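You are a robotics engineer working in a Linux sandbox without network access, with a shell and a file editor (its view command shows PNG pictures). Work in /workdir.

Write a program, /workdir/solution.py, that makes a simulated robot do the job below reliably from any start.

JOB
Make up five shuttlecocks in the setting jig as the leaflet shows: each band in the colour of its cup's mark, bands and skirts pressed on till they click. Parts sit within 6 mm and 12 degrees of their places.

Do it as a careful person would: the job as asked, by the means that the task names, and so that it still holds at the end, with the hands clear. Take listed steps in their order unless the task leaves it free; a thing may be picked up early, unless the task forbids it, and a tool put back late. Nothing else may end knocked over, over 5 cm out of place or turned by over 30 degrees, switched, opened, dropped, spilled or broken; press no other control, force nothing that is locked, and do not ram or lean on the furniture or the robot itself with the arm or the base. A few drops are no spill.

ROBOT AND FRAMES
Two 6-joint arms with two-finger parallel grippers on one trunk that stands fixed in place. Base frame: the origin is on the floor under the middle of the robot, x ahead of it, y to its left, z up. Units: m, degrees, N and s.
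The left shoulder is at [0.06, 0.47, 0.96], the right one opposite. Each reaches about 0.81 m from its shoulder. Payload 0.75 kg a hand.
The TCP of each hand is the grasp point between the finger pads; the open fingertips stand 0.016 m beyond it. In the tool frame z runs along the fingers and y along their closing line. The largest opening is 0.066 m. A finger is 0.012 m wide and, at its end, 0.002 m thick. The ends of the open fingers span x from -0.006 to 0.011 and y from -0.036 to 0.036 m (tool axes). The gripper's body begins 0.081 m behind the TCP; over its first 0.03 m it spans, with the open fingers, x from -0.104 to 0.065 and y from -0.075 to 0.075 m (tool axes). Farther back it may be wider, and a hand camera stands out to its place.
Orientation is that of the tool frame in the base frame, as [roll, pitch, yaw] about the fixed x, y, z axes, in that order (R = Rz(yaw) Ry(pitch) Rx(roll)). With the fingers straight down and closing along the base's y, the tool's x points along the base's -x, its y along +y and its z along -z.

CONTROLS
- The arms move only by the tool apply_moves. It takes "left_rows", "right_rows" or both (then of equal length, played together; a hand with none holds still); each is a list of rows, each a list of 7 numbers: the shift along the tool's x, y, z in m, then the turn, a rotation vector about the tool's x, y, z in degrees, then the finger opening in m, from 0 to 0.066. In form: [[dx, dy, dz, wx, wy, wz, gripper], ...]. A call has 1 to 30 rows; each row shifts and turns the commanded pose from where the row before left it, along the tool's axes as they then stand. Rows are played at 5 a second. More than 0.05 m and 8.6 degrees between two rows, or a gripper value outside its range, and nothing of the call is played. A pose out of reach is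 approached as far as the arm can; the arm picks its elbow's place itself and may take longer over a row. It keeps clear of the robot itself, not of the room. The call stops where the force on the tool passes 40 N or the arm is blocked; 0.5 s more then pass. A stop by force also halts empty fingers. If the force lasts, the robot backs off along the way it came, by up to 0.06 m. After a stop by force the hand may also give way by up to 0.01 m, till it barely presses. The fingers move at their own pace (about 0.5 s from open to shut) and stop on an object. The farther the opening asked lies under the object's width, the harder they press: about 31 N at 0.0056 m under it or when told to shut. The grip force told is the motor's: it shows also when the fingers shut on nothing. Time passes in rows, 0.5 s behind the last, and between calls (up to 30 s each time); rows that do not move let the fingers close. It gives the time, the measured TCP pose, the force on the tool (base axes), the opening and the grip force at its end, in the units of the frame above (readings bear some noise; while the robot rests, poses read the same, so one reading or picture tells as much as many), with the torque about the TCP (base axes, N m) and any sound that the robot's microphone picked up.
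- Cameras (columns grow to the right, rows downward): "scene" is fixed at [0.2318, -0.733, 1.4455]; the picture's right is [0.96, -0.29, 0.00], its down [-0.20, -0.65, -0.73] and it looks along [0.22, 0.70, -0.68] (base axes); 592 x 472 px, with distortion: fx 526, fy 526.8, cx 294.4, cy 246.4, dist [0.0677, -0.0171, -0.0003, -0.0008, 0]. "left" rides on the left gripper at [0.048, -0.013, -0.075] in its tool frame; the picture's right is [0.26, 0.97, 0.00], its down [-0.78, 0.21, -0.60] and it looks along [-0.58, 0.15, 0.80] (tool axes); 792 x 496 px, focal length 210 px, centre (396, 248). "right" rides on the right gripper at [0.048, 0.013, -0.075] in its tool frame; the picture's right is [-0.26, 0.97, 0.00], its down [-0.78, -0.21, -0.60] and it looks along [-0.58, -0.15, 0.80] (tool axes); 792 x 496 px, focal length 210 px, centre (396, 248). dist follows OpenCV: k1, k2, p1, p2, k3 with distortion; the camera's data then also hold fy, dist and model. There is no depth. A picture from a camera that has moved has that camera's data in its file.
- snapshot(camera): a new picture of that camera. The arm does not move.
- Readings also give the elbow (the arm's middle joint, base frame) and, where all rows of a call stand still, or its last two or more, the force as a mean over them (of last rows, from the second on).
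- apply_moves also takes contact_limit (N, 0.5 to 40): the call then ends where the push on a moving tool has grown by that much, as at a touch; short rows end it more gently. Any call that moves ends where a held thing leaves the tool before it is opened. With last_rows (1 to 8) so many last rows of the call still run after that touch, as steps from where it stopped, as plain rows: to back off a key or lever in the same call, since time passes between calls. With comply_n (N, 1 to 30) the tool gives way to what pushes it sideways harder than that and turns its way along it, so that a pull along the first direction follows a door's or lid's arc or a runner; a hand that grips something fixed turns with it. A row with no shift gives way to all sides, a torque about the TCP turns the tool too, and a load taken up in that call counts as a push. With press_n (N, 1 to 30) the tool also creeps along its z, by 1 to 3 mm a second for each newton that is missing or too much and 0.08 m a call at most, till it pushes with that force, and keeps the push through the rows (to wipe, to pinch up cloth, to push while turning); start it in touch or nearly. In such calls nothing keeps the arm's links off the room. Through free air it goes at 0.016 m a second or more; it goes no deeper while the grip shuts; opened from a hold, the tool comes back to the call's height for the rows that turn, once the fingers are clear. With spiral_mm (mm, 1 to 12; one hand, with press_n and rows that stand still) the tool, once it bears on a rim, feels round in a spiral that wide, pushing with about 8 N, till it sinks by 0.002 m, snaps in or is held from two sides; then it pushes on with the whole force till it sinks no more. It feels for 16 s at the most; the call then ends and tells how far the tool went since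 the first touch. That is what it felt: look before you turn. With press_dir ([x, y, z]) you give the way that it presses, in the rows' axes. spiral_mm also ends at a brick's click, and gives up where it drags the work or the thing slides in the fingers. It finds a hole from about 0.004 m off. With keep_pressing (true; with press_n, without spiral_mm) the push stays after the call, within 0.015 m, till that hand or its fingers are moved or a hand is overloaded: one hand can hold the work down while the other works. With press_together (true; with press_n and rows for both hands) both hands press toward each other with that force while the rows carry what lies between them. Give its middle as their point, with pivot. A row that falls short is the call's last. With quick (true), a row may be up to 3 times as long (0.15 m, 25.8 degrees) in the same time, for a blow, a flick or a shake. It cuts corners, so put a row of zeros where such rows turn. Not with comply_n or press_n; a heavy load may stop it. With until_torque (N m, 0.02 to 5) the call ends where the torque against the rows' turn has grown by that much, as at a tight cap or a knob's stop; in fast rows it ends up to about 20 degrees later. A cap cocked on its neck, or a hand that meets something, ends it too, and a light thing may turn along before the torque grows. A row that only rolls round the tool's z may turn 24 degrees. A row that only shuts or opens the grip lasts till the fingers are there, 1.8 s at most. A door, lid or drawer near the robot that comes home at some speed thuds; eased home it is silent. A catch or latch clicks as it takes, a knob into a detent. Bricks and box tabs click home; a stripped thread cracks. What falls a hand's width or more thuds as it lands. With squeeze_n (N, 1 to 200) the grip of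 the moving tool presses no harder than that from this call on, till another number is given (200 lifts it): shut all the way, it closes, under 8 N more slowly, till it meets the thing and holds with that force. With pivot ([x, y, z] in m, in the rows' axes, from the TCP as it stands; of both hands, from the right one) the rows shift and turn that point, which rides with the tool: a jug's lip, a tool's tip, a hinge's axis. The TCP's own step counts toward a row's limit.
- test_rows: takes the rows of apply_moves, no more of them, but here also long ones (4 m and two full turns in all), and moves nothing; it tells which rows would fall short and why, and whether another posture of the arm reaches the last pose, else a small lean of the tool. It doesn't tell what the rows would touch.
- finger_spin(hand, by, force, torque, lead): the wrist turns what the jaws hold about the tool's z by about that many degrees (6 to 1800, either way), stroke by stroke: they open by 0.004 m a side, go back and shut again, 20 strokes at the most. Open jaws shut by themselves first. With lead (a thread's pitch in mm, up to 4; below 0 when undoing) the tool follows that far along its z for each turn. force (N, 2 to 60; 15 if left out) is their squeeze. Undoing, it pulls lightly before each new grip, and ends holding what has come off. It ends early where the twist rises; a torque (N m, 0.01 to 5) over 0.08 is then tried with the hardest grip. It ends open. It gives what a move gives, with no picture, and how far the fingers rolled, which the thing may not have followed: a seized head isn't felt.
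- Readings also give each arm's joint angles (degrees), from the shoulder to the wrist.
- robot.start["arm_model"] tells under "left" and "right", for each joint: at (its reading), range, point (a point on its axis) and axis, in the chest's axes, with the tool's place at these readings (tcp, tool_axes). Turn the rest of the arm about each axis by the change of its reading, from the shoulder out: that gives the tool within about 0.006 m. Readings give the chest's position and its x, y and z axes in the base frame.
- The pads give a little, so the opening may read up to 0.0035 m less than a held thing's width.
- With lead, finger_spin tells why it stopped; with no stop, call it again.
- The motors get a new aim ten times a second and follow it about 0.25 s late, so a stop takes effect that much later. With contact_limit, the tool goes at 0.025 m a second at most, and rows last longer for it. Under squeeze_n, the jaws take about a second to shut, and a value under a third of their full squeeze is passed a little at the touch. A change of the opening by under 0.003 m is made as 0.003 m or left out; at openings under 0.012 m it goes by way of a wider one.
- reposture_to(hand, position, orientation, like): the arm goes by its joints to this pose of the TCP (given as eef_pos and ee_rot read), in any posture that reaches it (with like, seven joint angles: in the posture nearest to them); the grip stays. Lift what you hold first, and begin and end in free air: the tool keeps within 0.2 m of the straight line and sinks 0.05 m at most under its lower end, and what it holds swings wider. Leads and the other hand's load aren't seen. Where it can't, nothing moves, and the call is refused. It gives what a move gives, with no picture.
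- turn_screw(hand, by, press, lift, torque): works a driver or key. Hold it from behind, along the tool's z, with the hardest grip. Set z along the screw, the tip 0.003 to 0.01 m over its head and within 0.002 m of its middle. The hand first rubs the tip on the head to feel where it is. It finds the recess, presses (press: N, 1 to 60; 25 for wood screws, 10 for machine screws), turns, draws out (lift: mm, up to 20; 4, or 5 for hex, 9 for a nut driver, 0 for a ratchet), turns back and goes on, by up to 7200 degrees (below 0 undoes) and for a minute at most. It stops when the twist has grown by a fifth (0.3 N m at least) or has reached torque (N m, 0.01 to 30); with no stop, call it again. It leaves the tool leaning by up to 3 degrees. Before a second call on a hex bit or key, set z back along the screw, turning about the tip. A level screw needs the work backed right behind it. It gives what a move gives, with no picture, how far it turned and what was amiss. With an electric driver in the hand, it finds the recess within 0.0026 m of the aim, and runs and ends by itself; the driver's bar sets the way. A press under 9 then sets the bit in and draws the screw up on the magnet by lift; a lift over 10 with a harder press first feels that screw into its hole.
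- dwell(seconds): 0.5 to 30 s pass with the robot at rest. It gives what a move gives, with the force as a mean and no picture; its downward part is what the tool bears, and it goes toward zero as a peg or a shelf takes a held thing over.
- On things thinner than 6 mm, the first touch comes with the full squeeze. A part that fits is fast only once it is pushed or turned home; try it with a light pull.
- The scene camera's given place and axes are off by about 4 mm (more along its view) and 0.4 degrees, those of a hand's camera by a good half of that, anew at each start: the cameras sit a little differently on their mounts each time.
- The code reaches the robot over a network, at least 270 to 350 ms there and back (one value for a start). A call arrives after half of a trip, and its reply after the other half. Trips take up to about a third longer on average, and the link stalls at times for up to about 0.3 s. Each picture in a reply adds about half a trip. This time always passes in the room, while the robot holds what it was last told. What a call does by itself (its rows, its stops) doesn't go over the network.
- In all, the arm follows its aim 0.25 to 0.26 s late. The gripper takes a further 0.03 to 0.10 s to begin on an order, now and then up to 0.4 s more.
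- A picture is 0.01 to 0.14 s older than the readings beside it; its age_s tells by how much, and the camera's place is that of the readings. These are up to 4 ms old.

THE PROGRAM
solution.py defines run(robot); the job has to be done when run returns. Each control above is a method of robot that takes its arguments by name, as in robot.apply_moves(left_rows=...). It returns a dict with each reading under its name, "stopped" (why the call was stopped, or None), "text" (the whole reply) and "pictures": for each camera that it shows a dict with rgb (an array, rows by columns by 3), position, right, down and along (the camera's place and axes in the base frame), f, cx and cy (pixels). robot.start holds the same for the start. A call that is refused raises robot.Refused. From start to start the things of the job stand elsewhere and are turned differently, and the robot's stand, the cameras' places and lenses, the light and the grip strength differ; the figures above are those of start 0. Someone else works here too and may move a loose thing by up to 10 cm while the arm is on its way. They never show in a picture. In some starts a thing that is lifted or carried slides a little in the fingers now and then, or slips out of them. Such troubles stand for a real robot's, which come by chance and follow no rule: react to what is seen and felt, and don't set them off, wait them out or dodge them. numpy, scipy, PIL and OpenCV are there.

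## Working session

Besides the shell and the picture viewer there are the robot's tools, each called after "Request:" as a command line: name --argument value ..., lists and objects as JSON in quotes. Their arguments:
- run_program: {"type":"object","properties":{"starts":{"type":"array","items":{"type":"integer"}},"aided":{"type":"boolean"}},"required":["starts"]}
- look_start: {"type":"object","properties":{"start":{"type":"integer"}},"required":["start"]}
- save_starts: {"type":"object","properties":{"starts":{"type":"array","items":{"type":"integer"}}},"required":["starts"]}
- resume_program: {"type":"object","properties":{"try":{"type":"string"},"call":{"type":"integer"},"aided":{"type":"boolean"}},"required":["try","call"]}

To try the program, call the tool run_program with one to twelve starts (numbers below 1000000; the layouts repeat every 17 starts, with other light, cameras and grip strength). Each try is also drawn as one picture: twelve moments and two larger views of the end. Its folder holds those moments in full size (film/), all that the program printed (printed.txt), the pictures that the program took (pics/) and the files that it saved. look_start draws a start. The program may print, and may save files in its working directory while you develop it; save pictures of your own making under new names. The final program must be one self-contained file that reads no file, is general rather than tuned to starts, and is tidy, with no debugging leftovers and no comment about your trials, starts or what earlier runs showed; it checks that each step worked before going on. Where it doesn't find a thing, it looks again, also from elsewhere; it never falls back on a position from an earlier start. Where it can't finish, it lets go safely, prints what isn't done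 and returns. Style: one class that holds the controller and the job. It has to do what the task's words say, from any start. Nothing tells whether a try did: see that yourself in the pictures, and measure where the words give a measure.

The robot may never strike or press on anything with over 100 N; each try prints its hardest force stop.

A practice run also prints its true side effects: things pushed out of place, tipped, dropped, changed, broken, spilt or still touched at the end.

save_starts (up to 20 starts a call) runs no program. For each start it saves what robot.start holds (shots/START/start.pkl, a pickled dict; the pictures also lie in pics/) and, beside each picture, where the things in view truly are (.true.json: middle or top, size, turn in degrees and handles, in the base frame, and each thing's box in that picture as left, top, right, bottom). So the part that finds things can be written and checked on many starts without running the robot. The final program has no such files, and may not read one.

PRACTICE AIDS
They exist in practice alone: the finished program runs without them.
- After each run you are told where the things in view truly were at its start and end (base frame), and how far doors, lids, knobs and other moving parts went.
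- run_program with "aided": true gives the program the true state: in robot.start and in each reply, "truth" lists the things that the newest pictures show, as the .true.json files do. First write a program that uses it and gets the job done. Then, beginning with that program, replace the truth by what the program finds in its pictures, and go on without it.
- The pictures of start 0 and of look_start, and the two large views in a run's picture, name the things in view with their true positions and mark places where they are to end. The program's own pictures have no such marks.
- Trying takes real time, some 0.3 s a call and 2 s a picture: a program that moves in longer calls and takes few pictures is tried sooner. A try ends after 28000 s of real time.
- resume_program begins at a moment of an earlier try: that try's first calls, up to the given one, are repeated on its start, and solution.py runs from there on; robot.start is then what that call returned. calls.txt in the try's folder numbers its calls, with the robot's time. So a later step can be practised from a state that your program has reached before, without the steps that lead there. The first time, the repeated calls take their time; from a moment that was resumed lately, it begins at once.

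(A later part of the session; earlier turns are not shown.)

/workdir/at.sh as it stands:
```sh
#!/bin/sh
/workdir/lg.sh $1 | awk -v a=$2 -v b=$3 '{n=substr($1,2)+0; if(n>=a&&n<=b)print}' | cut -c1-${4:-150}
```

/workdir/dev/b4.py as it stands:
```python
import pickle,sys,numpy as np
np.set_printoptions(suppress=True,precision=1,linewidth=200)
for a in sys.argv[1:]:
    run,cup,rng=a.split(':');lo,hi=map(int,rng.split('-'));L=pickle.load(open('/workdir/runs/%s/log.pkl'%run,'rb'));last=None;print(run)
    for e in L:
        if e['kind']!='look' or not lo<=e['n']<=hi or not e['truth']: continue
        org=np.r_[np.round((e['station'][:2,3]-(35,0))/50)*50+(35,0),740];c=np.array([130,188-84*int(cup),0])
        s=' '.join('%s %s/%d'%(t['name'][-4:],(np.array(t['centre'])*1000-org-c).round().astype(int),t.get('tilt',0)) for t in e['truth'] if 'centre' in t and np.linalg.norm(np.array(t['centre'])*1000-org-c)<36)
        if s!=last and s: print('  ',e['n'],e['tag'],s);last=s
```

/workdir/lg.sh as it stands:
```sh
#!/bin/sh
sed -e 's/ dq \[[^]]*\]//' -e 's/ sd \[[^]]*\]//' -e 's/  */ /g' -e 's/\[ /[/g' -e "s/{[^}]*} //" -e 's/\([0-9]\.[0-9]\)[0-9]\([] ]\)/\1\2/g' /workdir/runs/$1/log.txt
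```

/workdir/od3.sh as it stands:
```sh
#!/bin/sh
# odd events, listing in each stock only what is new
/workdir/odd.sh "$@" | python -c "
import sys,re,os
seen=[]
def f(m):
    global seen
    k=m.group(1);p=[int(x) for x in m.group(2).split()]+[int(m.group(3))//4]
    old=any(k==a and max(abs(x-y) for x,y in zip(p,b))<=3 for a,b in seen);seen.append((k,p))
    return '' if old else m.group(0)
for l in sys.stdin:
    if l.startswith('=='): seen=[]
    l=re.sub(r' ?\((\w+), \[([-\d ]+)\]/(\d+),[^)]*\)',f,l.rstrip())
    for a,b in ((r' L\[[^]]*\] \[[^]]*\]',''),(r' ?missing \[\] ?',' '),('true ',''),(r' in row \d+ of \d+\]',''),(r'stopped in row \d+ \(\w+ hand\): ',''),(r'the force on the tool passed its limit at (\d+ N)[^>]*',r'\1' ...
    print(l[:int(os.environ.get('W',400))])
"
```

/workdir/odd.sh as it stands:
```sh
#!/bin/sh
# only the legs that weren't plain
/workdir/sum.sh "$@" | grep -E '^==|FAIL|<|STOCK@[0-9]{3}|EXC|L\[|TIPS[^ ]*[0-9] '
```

Request:
run_program --starts '[203,211,224,228,234,237]' --aided true

```text
start 203: the program ran to its end; ended at 2974 s after 1060 calls; force stops 0; side effects: none; picture: runs/037_start203/film.png
truly, at the start (base frame, m): blank cork middle [0.437, 0.279, 0.763], turned -173.0 degrees; setting cone middle [0.583, -0.367, 0.775], turned -59.0 degrees; blank cork middle [0.435, 0.218, 0.757], turned -90.0 degrees; setting cone middle [0.489, -0.016, 0.775], turned 92.0 degrees; blank cork middle [0.435, 0.17, 0.757], turned -90.0 degrees; setting cone middle [0.665, -0.076, 0.775], turned -167.0 degrees; blank cork middle [0.435, 0.122, 0.757], turned -90.0 degrees; setting cone middle [0.688, -0.367, 0.775], turned -131.0 degrees; blank cork middle [0.435, 0.074, 0.757], turned -90.0 degrees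; setting cone middle [0.587, -0.23, 0.775], turned -128.0 degrees; green speed band middle [0.435, -0.12, 0.759], turned 90.0 degrees; glued skirt middle [0.5, 0.358, 0.781], turned 90.0 degrees; blue speed band middle [0.435, -0.024, 0.759], turned 90.0 degrees; glued skirt middle [0.59, 0.358, 0.781], turned 90.0 degrees; red speed band middle [0.435, -0.216, 0.759], turned 90.0 degrees; glued skirt middle [0.455, 0.442, 0.781], turned 90.0 degrees
truly, at the end (base frame, m): blank cork middle [0.565, 0.238, 0.759], turned -172.0 degrees; setting cone middle [0.583, -0.367, 0.775], turned -59.0 degrees; blank cork middle [0.565, 0.154, 0.76], turned -99.0 degrees; setting cone middle [0.489, -0.016, 0.775], turned 92.0 degrees; blank cork middle [0.565, -0.098, 0.76], turned -127.0 degrees; setting cone middle [0.665, -0.076, 0.775], turned -167.0 degrees; blank cork middle [0.565, -0.014, 0.76], turned -167.0 degrees; setting cone middle [0.688, -0.367, 0.775], turned -131.0 degrees; blank cork middle [0.565, 0.07, 0.76], turned -77.0 degrees; setting cone middle [0.587, -0.23, 0.775], turned -128.0 degrees; green speed band middle [0.578, -0.085, 0.761], turned 99.0 degrees; glued skirt middle [0.5, 0.358, 0.781], turned 90.0 degrees; blue speed band middle [0.565, 0.154, 0.768], turned 99.0 degrees; glued skirt middle [0.59, 0.358, 0.781], turned 90.0 degrees; red speed band middle [0.565, 0.07, 0.768], turned -113.0 degrees; glued skirt middle [0.455, 0.442, 0.781], turned 90.0 degrees
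Not done: the band of cup 5.
RuntimeError('end')
calls 1060 clock 2973.3 cpu 183 real 3097 MB 359

start 211: the program ran to its end; ended at 1468 s after 549 calls; force stops 0; side effects: none; picture: runs/037_start211/film.png
truly, at the start (base frame, m): blank cork middle [0.435, 0.266, 0.757], turned -90.0 degrees; setting cone middle [0.376, 0.033, 0.775], turned -13.0 degrees; blank cork middle [0.435, 0.218, 0.757], turned -90.0 degrees; setting cone middle [0.598, -0.274, 0.775], turned -154.0 degrees; blank cork middle [0.435, 0.17, 0.757], turned -90.0 degrees; setting cone middle [0.695, -0.171, 0.775], turned -97.0 degrees; blank cork middle [0.435, 0.122, 0.757], turned -90.0 degrees; setting cone middle [0.606, -0.173, 0.775], turned -11.0 degrees; blank cork middle [0.435, 0.074, 0.759], turned -177.0 degrees; setting cone middle [0.51, -0.152, 0.775], turned 100.0 degrees; green speed band middle [0.435, -0.12, 0.759], turned 90.0 degrees; glued skirt middle [0.5, 0.358, 0.781], turned 90.0 degrees; blue speed band middle [0.435, -0.024, 0.759], turned 90.0 degrees; glued skirt middle [0.59, 0.358, 0.781], turned 90.0 degrees; red speed band middle [0.435, -0.216, 0.759], turned 90.0 degrees; glued skirt middle [0.455, 0.442, 0.781], turned 90.0 degrees
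truly, at the end (base frame, m): blank cork middle [0.565, 0.238, 0.759], turned -92.0 degrees; setting cone middle [0.376, 0.033, 0.775], turned -13.0 degrees; blank cork middle [0.565, 0.154, 0.76], turned -85.0 degrees; setting cone middle [0.598, -0.274, 0.775], turned -154.0 degrees; blank cork middle [0.565, -0.098, 0.76], turned -124.0 degrees; setting cone middle [0.695, -0.171, 0.775], turned -97.0 degrees; blank cork middle [0.565, 0.07, 0.76], turned -89.0 degrees; setting cone middle [0.606, -0.173, 0.775], turned -11.0 degrees; blank cork middle [0.565, -0.014, 0.76], turned 97.0 degrees; setting cone middle [0.51, -0.152, 0.775], turned 100.0 degrees; green speed band middle [0.598, -0.042, 0.751], turned -147.0 degrees; glued skirt middle [0.5, 0.358, 0.781], turned 90.0 degrees; blue speed band middle [0.565, 0.154, 0.768], turned 112.0 degrees; glued skirt middle [0.59, 0.358, 0.781], turned 90.0 degrees; red speed band middle [0.565, 0.07, 0.768], turned 136.0 degrees; glued skirt middle [0.455, 0.442, 0.781], turned 90.0 degrees
Not done: the band of cup 5.
RuntimeError('end')
calls 549 clock 1467.5 cpu 102 real 1545 MB 357

start 224: the program ran to its end; ended at 1792 s after 714 calls; force stops 0; side effects: none; picture: runs/037_start224/film.png
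truly, at the start (base frame, m): blank cork middle [0.435, 0.266, 0.757], turned -90.0 degrees; setting cone middle [0.669, 0.177, 0.775], turned 62.0 degrees; blank cork middle [0.435, 0.218, 0.757], turned -90.0 degrees; setting cone middle [0.377, -0.277, 0.775], turned 101.0 degrees; blank cork middle [0.435, 0.17, 0.757], turned -90.0 degrees; setting cone middle [0.663, -0.051, 0.775], turned 115.0 degrees; blank cork middle [0.435, 0.122, 0.757], turned -90.0 degrees; setting cone middle [0.692, -0.275, 0.775], turned 158.0 degrees; blank cork middle [0.435, 0.074, 0.757], turned -90.0 degrees; setting cone middle [0.45, -0.323, 0.775], turned -146.0 degrees; green speed band middle [0.435, -0.12, 0.759], turned 90.0 degrees; glued skirt middle [0.5, 0.358, 0.781], turned 90.0 degrees; blue speed band middle [0.435, -0.024, 0.759], turned 90.0 degrees; glued skirt middle [0.59, 0.358, 0.781], turned 90.0 degrees; red speed band middle [0.435, -0.216, 0.759], turned 90.0 degrees; glued skirt middle [0.455, 0.442, 0.781], turned 90.0 degrees
truly, at the end (base frame, m): blank cork middle [0.565, 0.238, 0.76], turned -77.0 degrees; setting cone middle [0.669, 0.177, 0.775], turned 62.0 degrees; blank cork middle [0.565, 0.154, 0.76], turned -87.0 degrees; setting cone middle [0.377, -0.277, 0.775], turned 101.0 degrees; blank cork middle [0.565, -0.098, 0.76], turned -113.0 degrees; setting cone middle [0.663, -0.051, 0.775], turned 115.0 degrees; blank cork middle [0.565, -0.014, 0.76], turned -95.0 degrees; setting cone middle [0.692, -0.275, 0.775], turned 158.0 degrees; blank cork middle [0.565, 0.07, 0.759], turned -75.0 degrees; setting cone middle [0.45, -0.323, 0.775], turned -146.0 degrees; green speed band middle [0.569, -0.074, 0.76], turned 114.0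 degrees; glued skirt middle [0.5, 0.358, 0.781], turned 90.0 degrees; blue speed band middle [0.565, 0.154, 0.768], turned 114.0 degrees; glued skirt middle [0.59, 0.358, 0.781], turned 90.0 degrees; red speed band middle [0.565, 0.07, 0.768], turned 116.0 degrees; glued skirt middle [0.455, 0.442, 0.781], turned 90.0 degrees
Not done: the band of cup 5.
RuntimeError('end')
calls 714 clock 1792.3 cpu 85 real 1939 MB 359

start 228: the program ran to its end; ended at 1458 s after 575 calls; force stops 0; side effects: none; picture: runs/037_start228/film.png
truly, at the start (base frame, m): blank cork middle [0.435, 0.266, 0.757], turned -90.0 degrees; setting cone middle [0.376, 0.033, 0.775], turned -13.0 degrees; blank cork middle [0.435, 0.218, 0.757], turned -90.0 degrees; setting cone middle [0.598, -0.274, 0.775], turned -154.0 degrees; blank cork middle [0.435, 0.17, 0.757], turned -90.0 degrees; setting cone middle [0.695, -0.171, 0.775], turned -97.0 degrees; blank cork middle [0.435, 0.122, 0.757], turned -90.0 degrees; setting cone middle [0.606, -0.173, 0.775], turned -11.0 degrees; blank cork middle [0.435, 0.074, 0.759], turned -177.0 degrees; setting cone middle [0.51, -0.152, 0.775], turned 100.0 degrees; green speed band middle [0.435, -0.12, 0.759], turned 90.0 degrees; glued skirt middle [0.5, 0.358, 0.781], turned 90.0 degrees; blue speed band middle [0.435, -0.024, 0.759], turned 90.0 degrees; glued skirt middle [0.59, 0.358, 0.781], turned 90.0 degrees; red speed band middle [0.435, -0.216, 0.759], turned 90.0 degrees; glued skirt middle [0.455, 0.442, 0.781], turned 90.0 degrees
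truly, at the end (base frame, m): blank cork middle [0.565, 0.238, 0.76], turned -91.0 degrees; setting cone middle [0.376, 0.033, 0.775], turned -13.0 degrees; blank cork middle [0.565, 0.154, 0.76], turned -85.0 degrees; setting cone middle [0.598, -0.274, 0.775], turned -154.0 degrees; blank cork middle [0.565, -0.098, 0.76], turned -128.0 degrees; setting cone middle [0.695, -0.171, 0.775], turned -97.0 degrees; blank cork middle [0.565, 0.07, 0.76], turned -86.0 degrees; setting cone middle [0.606, -0.173, 0.775], turned -11.0 degrees; blank cork middle [0.565, -0.014, 0.76], turned 94.0 degrees; setting cone middle [0.51, -0.152, 0.775], turned 100.0 degrees; green speed band middle [0.618, -0.064, 0.747], turned -90.0 degrees; glued skirt middle [0.5, 0.358, 0.781], turned 90.0 degrees; blue speed band middle [0.565, 0.154, 0.768], turned 113.0 degrees; glued skirt middle [0.59, 0.358, 0.781], turned 90.0 degrees; red speed band middle [0.565, 0.07, 0.768], turned 124.0 degrees; glued skirt middle [0.455, 0.442, 0.781], turned 90.0 degrees
Not done: the band of cup 5.
RuntimeError('end')
calls 575 clock 1458.3 cpu 59 real 1560 MB 356

start 234: the program ran to its end; ended at 1830 s after 671 calls; force stops 0; side effects: none; picture: runs/037_start234/film.png
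truly, at the start (base frame, m): blank cork middle [0.434, 0.279, 0.763], turned 32.0 degrees; setting cone middle [0.675, -0.302, 0.775], turned 64.0 degrees; blank cork middle [0.435, 0.218, 0.757], turned -90.0 degrees; setting cone middle [0.68, -0.107, 0.775], turned -76.0 degrees; blank cork middle [0.435, 0.17, 0.757], turned -90.0 degrees; setting cone middle [0.563, -0.18, 0.775], turned -37.0 degrees; blank cork middle [0.435, 0.122, 0.757], turned -90.0 degrees; setting cone middle [0.505, -0.069, 0.775], turned -140.0 degrees; blank cork middle [0.435, 0.074, 0.757], turned -90.0 degrees; setting cone middle [0.553, -0.309, 0.775], turned -8.0 degrees; green speed band middle [0.435, -0.12, 0.759], turned 90.0 degrees; glued skirt middle [0.5, 0.358, 0.781], turned 90.0 degrees; blue speed band middle [0.435, -0.024, 0.759], turned 90.0 degrees; glued skirt middle [0.59, 0.358, 0.781], turned 90.0 degrees; red speed band middle [0.435, -0.216, 0.759], turned 90.0 degrees; glued skirt middle [0.455, 0.442, 0.781], turned 90.0 degrees
truly, at the end (base frame, m): blank cork middle [0.565, 0.238, 0.76], turned 32.0 degrees; setting cone middle [0.675, -0.302, 0.775], turned 64.0 degrees; blank cork middle [0.565, 0.154, 0.76], turned -87.0 degrees; setting cone middle [0.68, -0.107, 0.775], turned -76.0 degrees; blank cork middle [0.565, -0.098, 0.76], turned -117.0 degrees; setting cone middle [0.563, -0.18, 0.775], turned -37.0 degrees; blank cork middle [0.565, -0.014, 0.76], turned -151.0 degrees; setting cone middle [0.505, -0.069, 0.775], turned -140.0 degrees; blank cork middle [0.565, 0.07, 0.759], turned -74.0 degrees; setting cone middle [0.553, -0.309, 0.775], turned -8.0 degrees; green speed band middle [0.565, -0.098, 0.769], turned 119.0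 degrees; glued skirt middle [0.5, 0.358, 0.781], turned 90.0 degrees; blue speed band middle [0.565, 0.154, 0.768], turned 113.0 degrees; glued skirt middle [0.59, 0.358, 0.781], turned 90.0 degrees; red speed band middle [0.565, 0.07, 0.768], turned 79.0 degrees; glued skirt middle [0.455, 0.442, 0.781], turned 90.0 degrees
Not done: the band of cup 5.
RuntimeError('end')
calls 671 clock 1829.5 cpu 126 real 1840 MB 357

start 237: the program ran to its end; ended at 1400 s after 527 calls; force stops 0; side effects: none; picture: runs/037_start237/film.png
truly, at the start (base frame, m): blank cork middle [0.437, 0.279, 0.763], turned -173.0 degrees; setting cone middle [0.583, -0.367, 0.775], turned -59.0 degrees; blank cork middle [0.435, 0.218, 0.757], turned -90.0 degrees; setting cone middle [0.489, -0.016, 0.775], turned 92.0 degrees; blank cork middle [0.435, 0.17, 0.757], turned -90.0 degrees; setting cone middle [0.665, -0.076, 0.775], turned -167.0 degrees; blank cork middle [0.435, 0.122, 0.757], turned -90.0 degrees; setting cone middle [0.688, -0.367, 0.775], turned -131.0 degrees; blank cork middle [0.435, 0.074, 0.757], turned -90.0 degrees; setting cone middle [0.587, -0.23, 0.775], turned -128.0 degrees; green speed band middle [0.435, -0.12, 0.759], turned 90.0 degrees; glued skirt middle [0.5, 0.358, 0.781], turned 90.0 degrees; blue speed band middle [0.435, -0.024, 0.759], turned 90.0 degrees; glued skirt middle [0.59, 0.358, 0.781], turned 90.0 degrees; red speed band middle [0.435, -0.216, 0.759], turned 90.0 degrees; glued skirt middle [0.455, 0.442, 0.781], turned 90.0 degrees
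truly, at the end (base frame, m): blank cork middle [0.565, 0.238, 0.76], turned -166.0 degrees; setting cone middle [0.583, -0.367, 0.775], turned -59.0 degrees; blank cork middle [0.565, 0.154, 0.76], turned -88.0 degrees; setting cone middle [0.489, -0.016, 0.775], turned 92.0 degrees; blank cork middle [0.565, -0.098, 0.76], turned -131.0 degrees; setting cone middle [0.665, -0.076, 0.775], turned -167.0 degrees; blank cork middle [0.565, -0.014, 0.759], turned -168.0 degrees; setting cone middle [0.688, -0.367, 0.775], turned -131.0 degrees; blank cork middle [0.565, 0.07, 0.76], turned -77.0 degrees; setting cone middle [0.587, -0.23, 0.775], turned -128.0 degrees; green speed band middle [0.568, -0.081, 0.762], turned 93.0 degrees; glued skirt middle [0.5, 0.358, 0.781], turned 90.0 degrees; blue speed band middle [0.565, 0.154, 0.768], turned 100.0 degrees; glued skirt middle [0.59, 0.358, 0.781], turned 90.0 degrees; red speed band middle [0.565, 0.07, 0.768], turned -10.0 degrees; glued skirt middle [0.455, 0.442, 0.781], turned 90.0 degrees
Not done: the band of cup 5.
RuntimeError('end')
calls 527 clock 1399.5 cpu 59 real 1532 MB 356
```

```bash
cd /workdir; R="037_start203 037_start211 037_start224 037_start228 037_start234 037_start237"; W=230 ./od3.sh $R | grep -v '^$' | head -70; for r in $R; do echo $r $(grep 'HOME\|left the tool\|abuse' runs/$r/log.txt | sed 's/TEXT.*left the tool.*/LEFT/; s/true.*//; s/HOME//' | tr -s ' \n' ' '); grep 'grip [lr] [12][0-9] ' runs/$r/log.txt | awk '{printf "%s/%s/%s ", $4,$6,$7}' | cut -c1-170; echo; done
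```

```text
== 037_start203
239 L band green [0 -122 16] g27 >0 q0.6 SLID P5.1/3 q0.7 SLID P-1.3/12! ok
371 L band red [56 24 0] g21 >2 q0.6 SLID P1.3/3 ok <426 the held thing left the tool]> TIPS-2.9/27 L41 FAILED T[1. 1. 2.1]/6
430 L band red [130 20 25] g27 >2 q0.7 SLID P-3.6/24 ok TIPS-3.2/27 L40 FAILED T[0. -1. 2.1]/6
496 L band red [130 20 30]/180 g132 >[57 77 12] q0.4 SLID P-0.7/3 FAILED S@558 (band, [53 87 0]/0, [4 -14 11]/104)
558 L band red [53 87 0] g21 >2 q0.7 SLID P-0.2/3 ok TIPS-1.9/27 L41 FAILED T[0. 0. 0.1]/180
611 L band red [130 20 25] g27 >2 q0.7 SLID P-2.5/27 ok TIPS-2.0/27 L41 FAILED T[0. 0. 0.1]/180
673 L band red [130 20 30]/180 g132 >[54 0 12] q0.5 SLID P-1.4/3 FAILED S@737 (band, [71 -14 0]/0, [-0 0 0]/179)
737 L band red [71 -14 0] g21 >2 q0.7 SLID P-0.3/3 ok TIPS-1.8/27 L41 FAILED T[0. 0. 0.1]/180
788 L band red [130 20 25] g27 >2 q0.7 SLID P-2.2/27 ok TIPS-2.1/27 L41 FAILED T[0. 0. 0.1]/180
857 L band red [130 20 30]/180 g132 >[57 2 12] q0.2 SLID P-1.1/3 FAILED S@923 (band, [59 12 0]/0, [-0 0 0]/0)
1022 R band green [0 -170 16] g21 q0.7 SLID P13.3/0! P13.2/0! P13.0/0! P12.4/0! <abuse True> EXC
== 037_start211
361 L band red [57 -74 0] g27 FAILED S@399 (band, [52 -103 0]/0, [-0 0 0]/0)
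507 R band green [0 -170 16] g15 q0.6 SLID P14.2/0! P12.6/0! P13.9/0! P15.4/0! <abuse True> EXC
== 037_start224
193 R cork [0 24 6] g27 >4 q0.6 SLID P6.1/3 q0.6 SLID P7.3/3 q0.7 SLID P10.5/3 q0.7 SLID P3.8/3 q0.7 SLID P4.2/3 q0.7 SLID P6.8/3 FAILED T[0. -2. 20.3]/5 >[0 24 6] q0.9 SLID P-1.4/3 ok T[1. -0. 0.7]/0 S@327 
327 R cork [0 24 6] g27 >4 q0.6 SLID P3.9/3 q0.7 SLID P3.9/3 q0.7 SLID P4.6/3 q0.8 SLID P2.3/3 ok T[0. 0. 0.3]/1
404 L band green [0 -122 16] g27 >0 q0.6 SLID P0.9/27 ok TIPS-2.6/27 L9 FAILED
463 L band green [130 188 25] g8 >0 q0.7 SLID P5.7/3 q0.6 SLID P-0.5/9! ok
673 R band green [0 -170 16] g15 q0.7 SLID P12.1/0! P13.0/0! P14.7/0! P13.9/0! <abuse True> EXC
== 037_start228
399 L band red [56 -75 0] g27 >2 q0.7 SLID P5.5/3 q0.7 SLID P0.4/3 ok TIPS-1.0/15! L40 ok T[0. 0. 0.1]/0
518 R band green [0 -170 16] g21 q0.7 SLID P12.3/0! P15.1/0! P13.5/0! P14.0/0! <abuse True> EXC
== 037_start234
390 R band blue [0 -218 16] g33 >3 q0.1 P0.9/3 ok TIPS-3.1/27 L41 FAILED
455 R band blue [130 -64 25] g33 FAILED S@495 (band, [128 -65 27]/16)
495 L band blue [128 -65 27]/16 g33 FAILED S@542 
630 R band green [0 -170 16] g21 q0.7 SLID P14.3/0! P14.3/0! P14.2/0! P13.9/0! <abuse True> EXC
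== 037_start237
104 L cork [0 24 6] g21 >2 q0.9 SLID P0.1/3 ok T[0. 0. 0.3]/4
196 R cork [0 24 6] g27 >4 q0.6 SLID P3.0/3 q0.8 SLID P7.8/3 q0.8 SLID P8.1/3 q0.7 SLID P-1.1/3 ok T[0. 0. 0.3]/3
488 R band green [0 -170 16] g21 q0.7 SLID P12.6/0! P14.9/0! P12.1/0! P15.0/0! <abuse True> EXC
037_start203 [426] LEFT [430] L41 FAILED [496] L40 FAILED [611] L41 FAILED [673] L41 FAILED [788] L41 FAILED [857] L41 FAILED [979] L40 ok [1022] R40 ok [1056] NOTE abuse True s.say('NOTE abuse', s.holds(arm)); s.release(arm); raise RuntimeError('end')
16/22.4/30.8 17/23.1/32.2 16/22.4/30.4 16/22.4/31.5 17/23.4/30.7 18/24.8/32.6 20/26.1/30.8 19/25.7/32.6 19/25.7/31.7 19/25.4/31.2 20/26.1/30.7 14/13.9/1.2 20/26.1/30.5 14

037_start211 [330] L16 ok [450] L40 ok [507] R34 ok [545] NOTE abuse True s.say('NOTE abuse', s.holds(arm)); s.release(arm); raise RuntimeError('end')
16/22.5/31.0 18/24.2/30.6 18/24.3/31.2 17/23.1/32.4 17/23.1/32.3 18/25.0/32.1 19/25.5/30.1 19/25.7/31.5 19/25.7/31.3 14/13.7/0.1 20/26.0/32.6 20/26.0/31.4 14/14.0/0.1 20/

037_start224 [463] L9 FAILED [627] L40 ok [673] R33 ok [710] NOTE abuse True s.say('NOTE abuse', s.holds(arm)); s.release(arm); raise RuntimeError('end')
17/23.2/30.5 17/23.4/30.4 17/23.0/32.9 16/22.6/30.8 17/23.2/31.2 19/24.7/30.8 18/24.5/32.9 20/26.2/31.3 14/12.9/0.9 19/25.8/31.8 20/26.0/32.1 20/26.0/31.4 20/26.0/30.3 20

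037_start228 [286] L9 ok [375] L16 ok [468] L40 ok [518] R33 ok [571] NOTE abuse True s.say('NOTE abuse', s.holds(arm)); s.release(arm); raise RuntimeError('end')
16/22.8/26.5 16/22.6/26.4 18/24.5/25.7 16/22.1/26.1 17/23.3/26.2 18/24.2/26.3 19/26.2/26.2 14/13.9/0.5 19/25.7/26.6 19/25.9/26.1 14/13.9/0.2 20/25.9/25.1 19/25.7/26.4 14/

037_start234 [390] L40 ok [455] L41 FAILED [630] L41 ok [667] NOTE abuse True s.say('NOTE abuse', s.holds(arm)); s.release(arm); raise RuntimeError('end')
17/23.2/29.9 17/23.2/31.6 16/22.6/30.7 18/23.9/30.6 17/23.2/31.3 18/24.2/30.7 20/26.0/30.7 19/25.7/31.2 19/25.7/30.1 20/26.4/30.6 19/26.0/30.5 14/13.9/0.1 20/25.7/29.2 14

037_start237 [439] L39 ok [488] R40 ok [523] NOTE abuse True s.say('NOTE abuse', s.holds(arm)); s.release(arm); raise RuntimeError('end')
18/24.0/28.6 18/24.0/29.0 18/24.0/28.7 19/25.0/29.3 18/24.6/29.4 19/25.0/28.8 20/26.2/28.7 19/26.2/29.4 19/25.6/28.9 19/25.6/28.5 20/26.2/27.3 14/14.1/0.0 20/25.9/27.7 14
```

```bash
cd /workdir; ./at.sh 037_start224 193 400 150 | grep 'PICK\|LOAD\|PUT [0-9N]\|PRESS\|grip r 1' | sed 's/calls//; s/click False//' | head -32; ./at.sh 037_start237 196 250 150 | grep 'PICK\|LOAD\|PUT [0-9N]\|PRESS\|grip r 1' | sed 's/calls//; s/click False//' | head -12;  ./lg.sh 036_start224 | grep -A30 'PICK right cork.*24' | grep 'PICK\|LOAD\|PUT [0-9N]\|PRESS' | head -4
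```

```text
[193] PICK right cork [0. 24. 6.]/0 grasp 27 q [55. 69. 43. 5. 39. -5.]
[208] grip r 19 w 24.7 30.8 at [-2. 24.1 40.7]
[209] PUT 4 [130. -148. 8.4]/0 q [36. 61. 58. 1. 32. 3.]
[211] LOAD [3.5 0.7 0.3] [-4.3 -1. ] q 0.6 w 24.7 true [2.2 0.7 2.1]/12 SLID true [-0.7 -1.4 1.7]/12
[222] PRESS 11  above 6.1 push 3  w 24.5
[224] LOAD [0.8 0.1 -0.8] [-2.5 0.7] q 0.6 w 24.5 true [-0.6 -1.4 2. ]/7 SLID true [-1.1 -1.7 2. ]/7
[233] PRESS 9  above 7.3 push 3  w 24.5
[235] LOAD [0. 0.1 -0.6] [-2.6 -0. ] q 0.7 w 24.5 true [-0.6 -1.9 1.3]/7 SLID true [-0.6 -1.9 1.3]/7
[242] PRESS 7  above 10.5 push 3  w 24.5
[244] LOAD [0.3 0. -0.9] [-2.2 -0.4] q 0.7 w 24.5 true [-1. -1. 1.3]/7 SLID true [-1.3 -1.3 1.3]/7
[254] PRESS 10  above 3.8 push 3  w 24.5
[256] LOAD [-1.1 -0. -0.2] [-3.1 -0.6] q 0.7 w 24.5 true [-0.6 -1.5 1.5]/7 SLID true [-0. -0.5 1.7]/7
[268] PRESS 12  above 4.2 push 3  w 24.5
[270] LOAD [-0.2 -0. 0. ] [-0. -3.] q 0.7 w 24.5 true [0.2 0.2 2. ]/5 SLID true [-0.5 -0.4 2. ]/5
[277] PRESS 7  above 6.8 push 3  w 24.5
[279] PUT None [0. 24. 6.]/0 q [54. 69. 43. 8. 40. 5.]
[281] LOAD [-1.9 -0. 0.7] [-1.3 -3.1] q 0.9 w 24.5 true [-0.5 -1. 2. ]/5 SLID true [0. -0.4 2. ]/5
[298] PRESS 17  above -1.4 push 3  w 24.3
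[327] PICK right cork [0. 24. 6.]/0 grasp 27 q [55. 69. 43. 5. 39. -5.]
[336] grip r 18 w 24.5 32.9 at [-2.4 21.9 38. ]
[337] PUT 4 [130. -148. 8.4]/0 q [32. 63. 55. 21. 37. -39.]
[339] LOAD [2.3 0.4 1. ] [-3.2 5.6] q 0.6 w 24.5 true [1.1 2.3 0.5]/8 SLID true [0.3 1.1 -0.5]/8
[353] PRESS 14  above 3.9 push 3  w 24.3
[355] LOAD [0.2 0.1 -0.3] [-0.7 -0.1] q 0.7 w 24.3 true [1.3 1.7 0. ]/3 SLID true [1.1 1.5 0. ]/3
[369] PRESS 14  above 3.9 push 3  w 24.3
[371] LOAD [0.2 0.1 -0.5] [-0.6 -0.8] q 0.7 w 24.3 true [1.1 1.9 -0.9]/3 SLID true [0.9 1.5 -0.9]/3
[385] PRESS 14  above 4.6 push 3  w 24.3
[387] LOAD [-0.1 0.4 -1. ] [-1.5 -6.3] q 0.8 w 24.1 true [0.5 2. -0.3]/7 SLID true [0.1 1.1 0.6]/7
[196] PICK right cork [0. 24. 6.]/0 grasp 27 q [56. 72. 37. -0. 46. -10.]
[207] grip r 19 w 25.0 28.8 at [-0.8 21.7 40. ]
[208] PUT 4 [130. -148. 8.4]/0 q [37. 64. 53. -4. 38. -2.]
[210] LOAD [-0.5 0. -0.5] [0.3 -0.1] q 0.6 w 25.0 true [-0.9 -0.8 1. ]/0 SLID true [-0.6 -0.5 1. ]/0
[221] PRESS 11  above 3.0 push 3  w 25.0
[223] LOAD [-0.3 -0.1 -0.6] [0.4 -1. ] q 0.8 w 25.0 true [-0.4 -0.2 1.2]/3 SLID true [-0.5 -0.2 1.2]/3
[231] PRESS 8  above 7.8 push 3  w 25.0
[233] LOAD [-0.5 -0. -0.4] [0.3 -0.8] q 0.8 w 25.0 true [-0.2 0.1 1.1]/3 SLID true [0. 0.2 1.1]/3
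[242] PRESS 9  above 8.1 push 3  w 25.0
[244] LOAD [0.4 -0.1 -1.2] [1.3 -3.7] q 0.7 w 25.0 true [-0.2 -0.5 0.7]/6 SLID true [-1. -1.2 1.8]/6
[219] PICK right cork [0. 24. 6.]/0 grasp 27 q [55. 69. 43. 5. 39. -5.]
[230] PUT 4 [130. -148. 8.4]/0 q [36. 61. 58. 1. 32. 3.]
[232] LOAD [0.4 0.5 -0.7] [-1.1 -0.4] q 0.7 w 24.1 true [-0.1 0.4 1. ]/3 
```

```bash
cd /workdir; f() { ./at.sh 037_start$1 $2 $3 125 | grep 'push\|look\|HOME' | sed 's/^\[[0-9]*\] //; s/push //; s/ err / /; s/look . press //; s/\. / /g; s/\.\]/]/g' | tr '\n' '|' | cut -c1-1100; echo; }; f 203 408 430; f 203 474 496; f 234 434 455; f 224 421 463 | cut -c1-800;  f 224 445 463; ./at.sh 037_start224 404 430 125 | grep 'grip\|LOAD\|refine band'
```

```text
0 z 54.8 [0.8 1 0.5] F [-12 -1 3] w 23.1|0 z 55.1 [1 1.1 0.6] F [10 -0 -6] w 23.1|0 z 53.7 [-0.1 -0.4 -1.2] F [15 0 -6] w 23.1|0 z 50.5 [-2.6 -1.7 -1.7] F [-5 1 4] w 23.1|0 z 50.0 [0.4 -1.6 0.9] F [-12 -0 3] w 23.1|1 z 48.9 [-0.3 -1.9 0.3] F [7 -0 -0] w 23.1|1 z 48.5 [-0.7 -2 0.9] F [7 1 -1] w 23.1|3 z 46.9 [-0.3 -1.3 -0.1] F [2 1 9] w 22.8|3 z 46.8 [0.3 -1.2 1.2] F [-10 -1 9] w 23.4|6 z 46.6 [0.5 -1.3 1.3] F [9 0 5] w 23.4|9 z 46.1 [0.1 -0.9 0.9] F [-8 -0 15] w 22.8|12 z 45.8 [0.3 -0.6 1 ] F [-3 -0 18] w 23.4|15 z 45.7 [0.3 -0.6 1.3] F [1 -0 20] w 23.4|18 z 45.5 [0.1 -0.4 1.2] F [-4 0 24] w 23.4|21 z 45.3 [0.1 -0.4 1.2] F [-2 0 27] w 23.4|24 z 45.3 [0 -0.6 1.4] F [3 -0 28] w 23.4|27 z 45.2 [-0.1 -0.4 1.3] F [3 1 32] w 23.4|0 z 47.2 [-0.3 -1.2 2 ] F [3 1 -0] w 22.4|PRESS TIPS 22 calls above -2.9 27 click False w 22.4|HOME L41 FAILED true [1 1 2.1]/6|

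0 z 50.9 [0.4 -1.2 0.4] F [-12 0 3] w 23.1|0 z 50.1 [1.1 -0.6 0.6] F [2 -0 3] w 23.1|0 z 50.1 [1.1 -0.6 1.4] F [1 -1 3] w 23.1|1 z 47.9 [-2.1 0.6 -0.8] F [14 0 -7] w 23.1|0 z 47.2 [0.1 0.4 0.7] F [-11 0 5] w 23.1|0 z 47.1 [0.1 0.5 1.3] F [8 -1 -1] w 23.1|1 z 46.7 [0.1 0.5 1 ] F [11 -0 -0] w 23.1|3 z 46.7 [-0 0.5 1.4] F [-2 1 2] w 23.1|6 z 46.7 [-0.5 0.4 1.4] F [9 0 4] w 23.4|9 z 46.1 [-0.2 0.5 0.8] F [-10 -0 17] w 23.1|9 z 46.1 [-0.2 0.5 1.4] F [-10 0 16] w 23.1|12 z 46.0 [-0 0.4 1.3] F [-4 -1 19] w 23.1|15 z 45.8 [0 0.6 1.2] F [-2 -1 22] w 23.1|18 z 45.7 [-0 0.6 1.4] F [2 0 23] w 23.1|21 z 45.0 [0.3 0.5 0.7] F [1 -1 27] w 23.1|21 z 45.0 [0.2 0.5 1.4] F [-5 -1 29] w 23.1|24 z 44.9 [0.2 0.5 1.3] F [-3 -1 30] w 23.1|27 z 44.8 [0 0.5 1.3] F [-6 1 34] w 23.4|0 z 47.6 [1.4 0.6 2.8] F [5 0 -1] w 23.1|PRESS TIPS 24 calls above -3.2 27 click False w 23.1|HOME L40 FAILED true [0 -1 2.1]/6|

0 z 56.4 [1.2 0.4 1.3] F [5 0 -1] w 22.9|0 z 50.0 [-2.6 1.1 -5.1] F [2 1 -3] w 22.9|0 z 48.7 [-0.5 -0.1 0.1] F [-14 -0 5] w 22.9|0 z 49.4 [1.7 0.8 2.1] F [-3 1 2] w 22.9|1 z 47.7 [1 1.7 -0.3] F [16 1 -2] w 22.6|1 z 47.7 [0.4 1.7 1.4] F [-11 1 7] w 22.6|3 z 47.3 [0.9 1.5 1 ] F [-1 0 6] w 22.9|6 z 47.2 [0.9 1.4 1.3] F [4 -0 4] w 22.9|9 z 46.0 [0.4 1.3 0.2] F [-5 1 13] w 22.9|9 z 45.8 [0.5 1.3 1.2] F [-9 -0 15] w 22.9|12 z 45.6 [0.4 1.2 1.1] F [-4 -0 16] w 22.9|15 z 45.5 [0.7 1.1 1.3] F [11 1 21] w 22.9|18 z 45.5 [0.6 0.9 1.4] F [2 0 21] w 22.9|21 z 45.2 [0.8 1 1.1] F [-3 1 27] w 22.9|24 z 45.1 [0.8 0.9 1.3] F [5 -0 26] w 22.9|27 z 44.9 [0.8 1.1 1.2] F [1 1 30] w 22.9|0 z 47.1 [0.4 -0.6 2.2] F [0 0 -1] w 22.9|PRESS TIPS 25 calls above -3.1 27 click False w 22.9|HOME L41 FAILED |

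0 z 43.5 [-0.7 0.2 -0.7] F [-3 -1 2] w 26.2|0 z 42.1 [-0.3 0.4 -0 ] F [-6 0 5] w 26.2|0 z 41.9 [0 0.4 1.2] F [-5 0 5] w 26.2|1 z 41.8 [0.1 0.3 1.3] F [-13 1 8] w 26.2|3 z 41.6 [0.2 0.4 1.2] F [0 -1 13] w 26.2|6 z 41.6 [0.2 0.4 1.4] F [-1 -0 13] w 26.2|9 z 41.4 [0.2 0.6 1.2] F [3 -1 17] w 26.2|12 z 41.4 [0.2 0.4 1.4] F [2 1 18] w 26.2|15 z 41.3 [0.1 0.4 1.3] F [-4 1 21] w 26.2|18 z 41.1 [0.2 0.4 1.2] F [-3 -1 26] w 26.2|21 z 41.0 [0.3 0.5 1.3] F [2 -1 29] w 26.2|24 z 41.0 [0.2 0.3 1.4] F [1 1 30] w 26.2|27 z 40.8 [0.3 0.2 1.2] F [6 -1 34] w 26.2|0 z 42.2 [-1.1 0.2 1.4] F [2 1 -5] w 26.2|PRESS 18 calls above 0.9 27 click False w 26.2|innov [-0.2 0.1 -0 ] [0 0.1 0 ] 320 0.90|0 z 54.7 [0.1 -0.3 -1 ] F [-1 0 3] w 23.2|0 z 52.9 [0.4 -0.5 -0.4] F [-5 0 3] w 23.2|0 z 51.2 [0.5 -0.5 -0.3] F [-6 0 1

1 z 50.0 [0 -0.1 0.8] F [8 1 1] w 23.2|1 z 47.7 [-1.2 -0.4 -0.9] F [-8 -0 5] w 23.4|0 z 48.0 [2.1 -0.8 1.7] F [-1 -1 3] w 23.4|1 z 46.6 [0.2 -1.2 0.1] F [8 -0 0] w 23.2|1 z 46.5 [1 -1 1.3] F [-14 -0 4] w 23.2|3 z 46.3 [1 -0.8 1.2] F [13 -1 4] w 23.2|6 z 46.1 [-1.3 -1.7 1.2] F [1 -2 6] w 23.0|9 z 45.7 [-1.1 -1.8 1 ] F [-5 -1 16] w 23.2|12 z 45.4 [-0.4 -1.7 1.1] F [1 -0 20] w 23.2|15 z 45.3 [-0.4 -1.5 1.3] F [-1 0 21] w 23.2|18 z 45.1 [-0.3 -1.4 1.2] F [3 -2 24] w 23.2|21 z 45.0 [-0.4 -1.5 1.3] F [0 -1 27] w 23.2|24 z 44.7 [-0.6 -1.2 1.1] F [0 1 31] w 23.2|27 z 44.5 [-0.6 -1.3 1.3] F [-1 0 34] w 23.2|0 z 46.2 [3 1 1.6] F [-4 -0 7] w 22.6|PRESS TIPS 21 calls above -2.6 27 click False w 22.6|HOME L9 FAILED |

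[408] refine band [0. -122. 16.]/0 step [-0.1 0.1 0.5] [-2.2 -1.1] q 0.84/59 
[410] refine band [0. -122. 16.]/0 step [0.1 -0.2 -0.3] [-2.9 -1. ] q 0.52/72 
[413] grip l 0 w 27.0 7.2 at [-2.1 -118.4 30.8]
[414] grip l 20 w 26.2 31.3 at [-1.7 -118.6 30.8]
[417] LOAD [-0.3 0. -0.6] [0.1 -0.7] q 0.6 w 26.2 SLID 
```

```bash
cd /workdir/dev; export OMP_NUM_THREADS=1; python b4.py 037_start203:2:380-510 037_start234:3:400-630; cd ..; ./at.sh 037_start203 430 470 125 | grep 'grip\|LOAD\|refine band\|push [1-9]' | cut -c1-110;  ./at.sh 037_start234 455 462 125 | grep 'refine band\|PICK'; ./at.sh 037_start234 495 510 125 | grep 'refine band\|PICK'
```

```text
037_start203
   386 band put cork [ 0  0 20]/0
   404 press cork [ 0  0 20]/0 band [ 0  0 29]/0
   432 band pick cork [ 0  0 20]/6 band [ 1  1 30]/6
   442 band put cork [ 0  0 20]/0
   469 press cork [ 0  0 20]/0 band [ 0  0 29]/0
   499 band pick cork [ 0  0 20]/6 band [ 0 -1 30]/6
   509 band put cork [ 0  0 20]/3
037_start234
   404 band put cork [ 0  0 20]/2
   427 press cork [ 0  0 20]/0
   459 band pick cork [ 0  1 20]/8 band [-1 -1 30]/8
   471 survey cork [ 0  1 20]/8
   473 survey cork [ 0  1 20]/8 band [-1 -1 30]/8
   479 survey cork [ 0  1 20]/8
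   492 survey cork [ 0  1 20]/8 band [-1 -1 30]/8
   495 survey cork [ 0  1 20]/8
   539 survey cork [ 0  1 20]/8 band [-1 -1 30]/8
   542 survey cork [ 0  1 20]/8
   544 band pick cork [ 0  1 20]/8 band [-1 -1 30]/8
   555 band put cork [ 0  1 20]/8
   604 press cork [ 0  0 20]/0
[432] refine band [130. 20. 25.]/0 step [0.5 0.6 1.3] [-4.1 -2.8] q 0.70/41 true [1. 1. 2.1]/6
[434] refine band [130. 20. 25.]/0 step [1.1 -0.2 1.6] [-8.6 -1.8] q 0.62/58 true [1. 1. 2.1]/6
[438] grip l 0 w 26.7 7.4 at [129.2 21. 46.2]
[439] grip l 20 w 26.1 30.5 at [128.4 20.5 46. ]
[442] LOAD [-0.8 -0.2 -0. ] [0.5 -2.4] q 0.7 w 26.1 true [-0.4 0.4 0.6]/1 SLID true [0.1 0. 0.6]/1
[453] push 1 z 44.8 err [0.9 -0.1 1.4] F [6. 0. 1.] w 26.1
[454] push 3 z 45.0 err [0. -0.1 1.6] F [13. 0. 2.] w 26.1
[455] push 6 z 44.8 err [0.1 -0.3 1.2] F [-11. -2. 8.] w 26.1
[456] push 9 z 44.6 err [0.6 -0.3 1.2] F [1. 0. 15.] w 26.1
[457] push 12 z 44.3 err [0.8 0.2 1.1] F [1. -0. 16.] w 26.1
[458] push 15 z 43.8 err [0.3 0.2 0.9] F [-2. -1. 19.] w 26.1
[459] push 18 z 42.7 err [0.2 -0.2 0.3] F [6. -1. 22.] w 26.1
[460] push 18 z 42.7 err [0.2 -0.2 1.4] F [1. -1. 23.] w 26.1
[461] push 21 z 41.1 err [0. -0.1 -0.2] F [9. -1. 25.] w 26.1
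[462] push 21 z 41.0 err [0. -0.1 1.3] F [5. -1. 28.] w 26.1
[463] push 24 z 40.9 err [0. -0.1 1.3] F [9. 1. 29.] w 26.1
[465] PRESS 23 calls above -3.6 push 24 click False w 26.1
[466] grip l 38 w 38.0 0.1 at [128.1 20.7 42.3]
[455] PICK right band blue [130. -64. 25.]/0 grasp 33 q [42. 71. 40. -4. 37. 16.]
[459] refine band [130. -64. 25.]/0 step [2.1 0.1 1.2] [-7.6 3.2] q 0.58/43 true [-1. -1. 2.1]/8
[461] refine band [130. -64. 25.]/0 step [-0.7 -0.6 2.4] [9.6 -12.6] q 0.76/61 true [0.3 0. -0.2]/8
[461] PICK FAILED
[495] PICK left band blue [128.8 -65. 27.9]/16 grasp 33 q [-46. 74. 33. 9. 38. 9.]
[500] refine band [128.8 -65. 27.9]/16 step [1.1 -0.2 1. ] [6.6 6.2] q 0.80/46 
[502] refine band [130. -64. 25.]/0 step [-0.8 -1.3 1.9] [-0.9 -8.5] q 0.75/58 
[507] PICK FAILED
```

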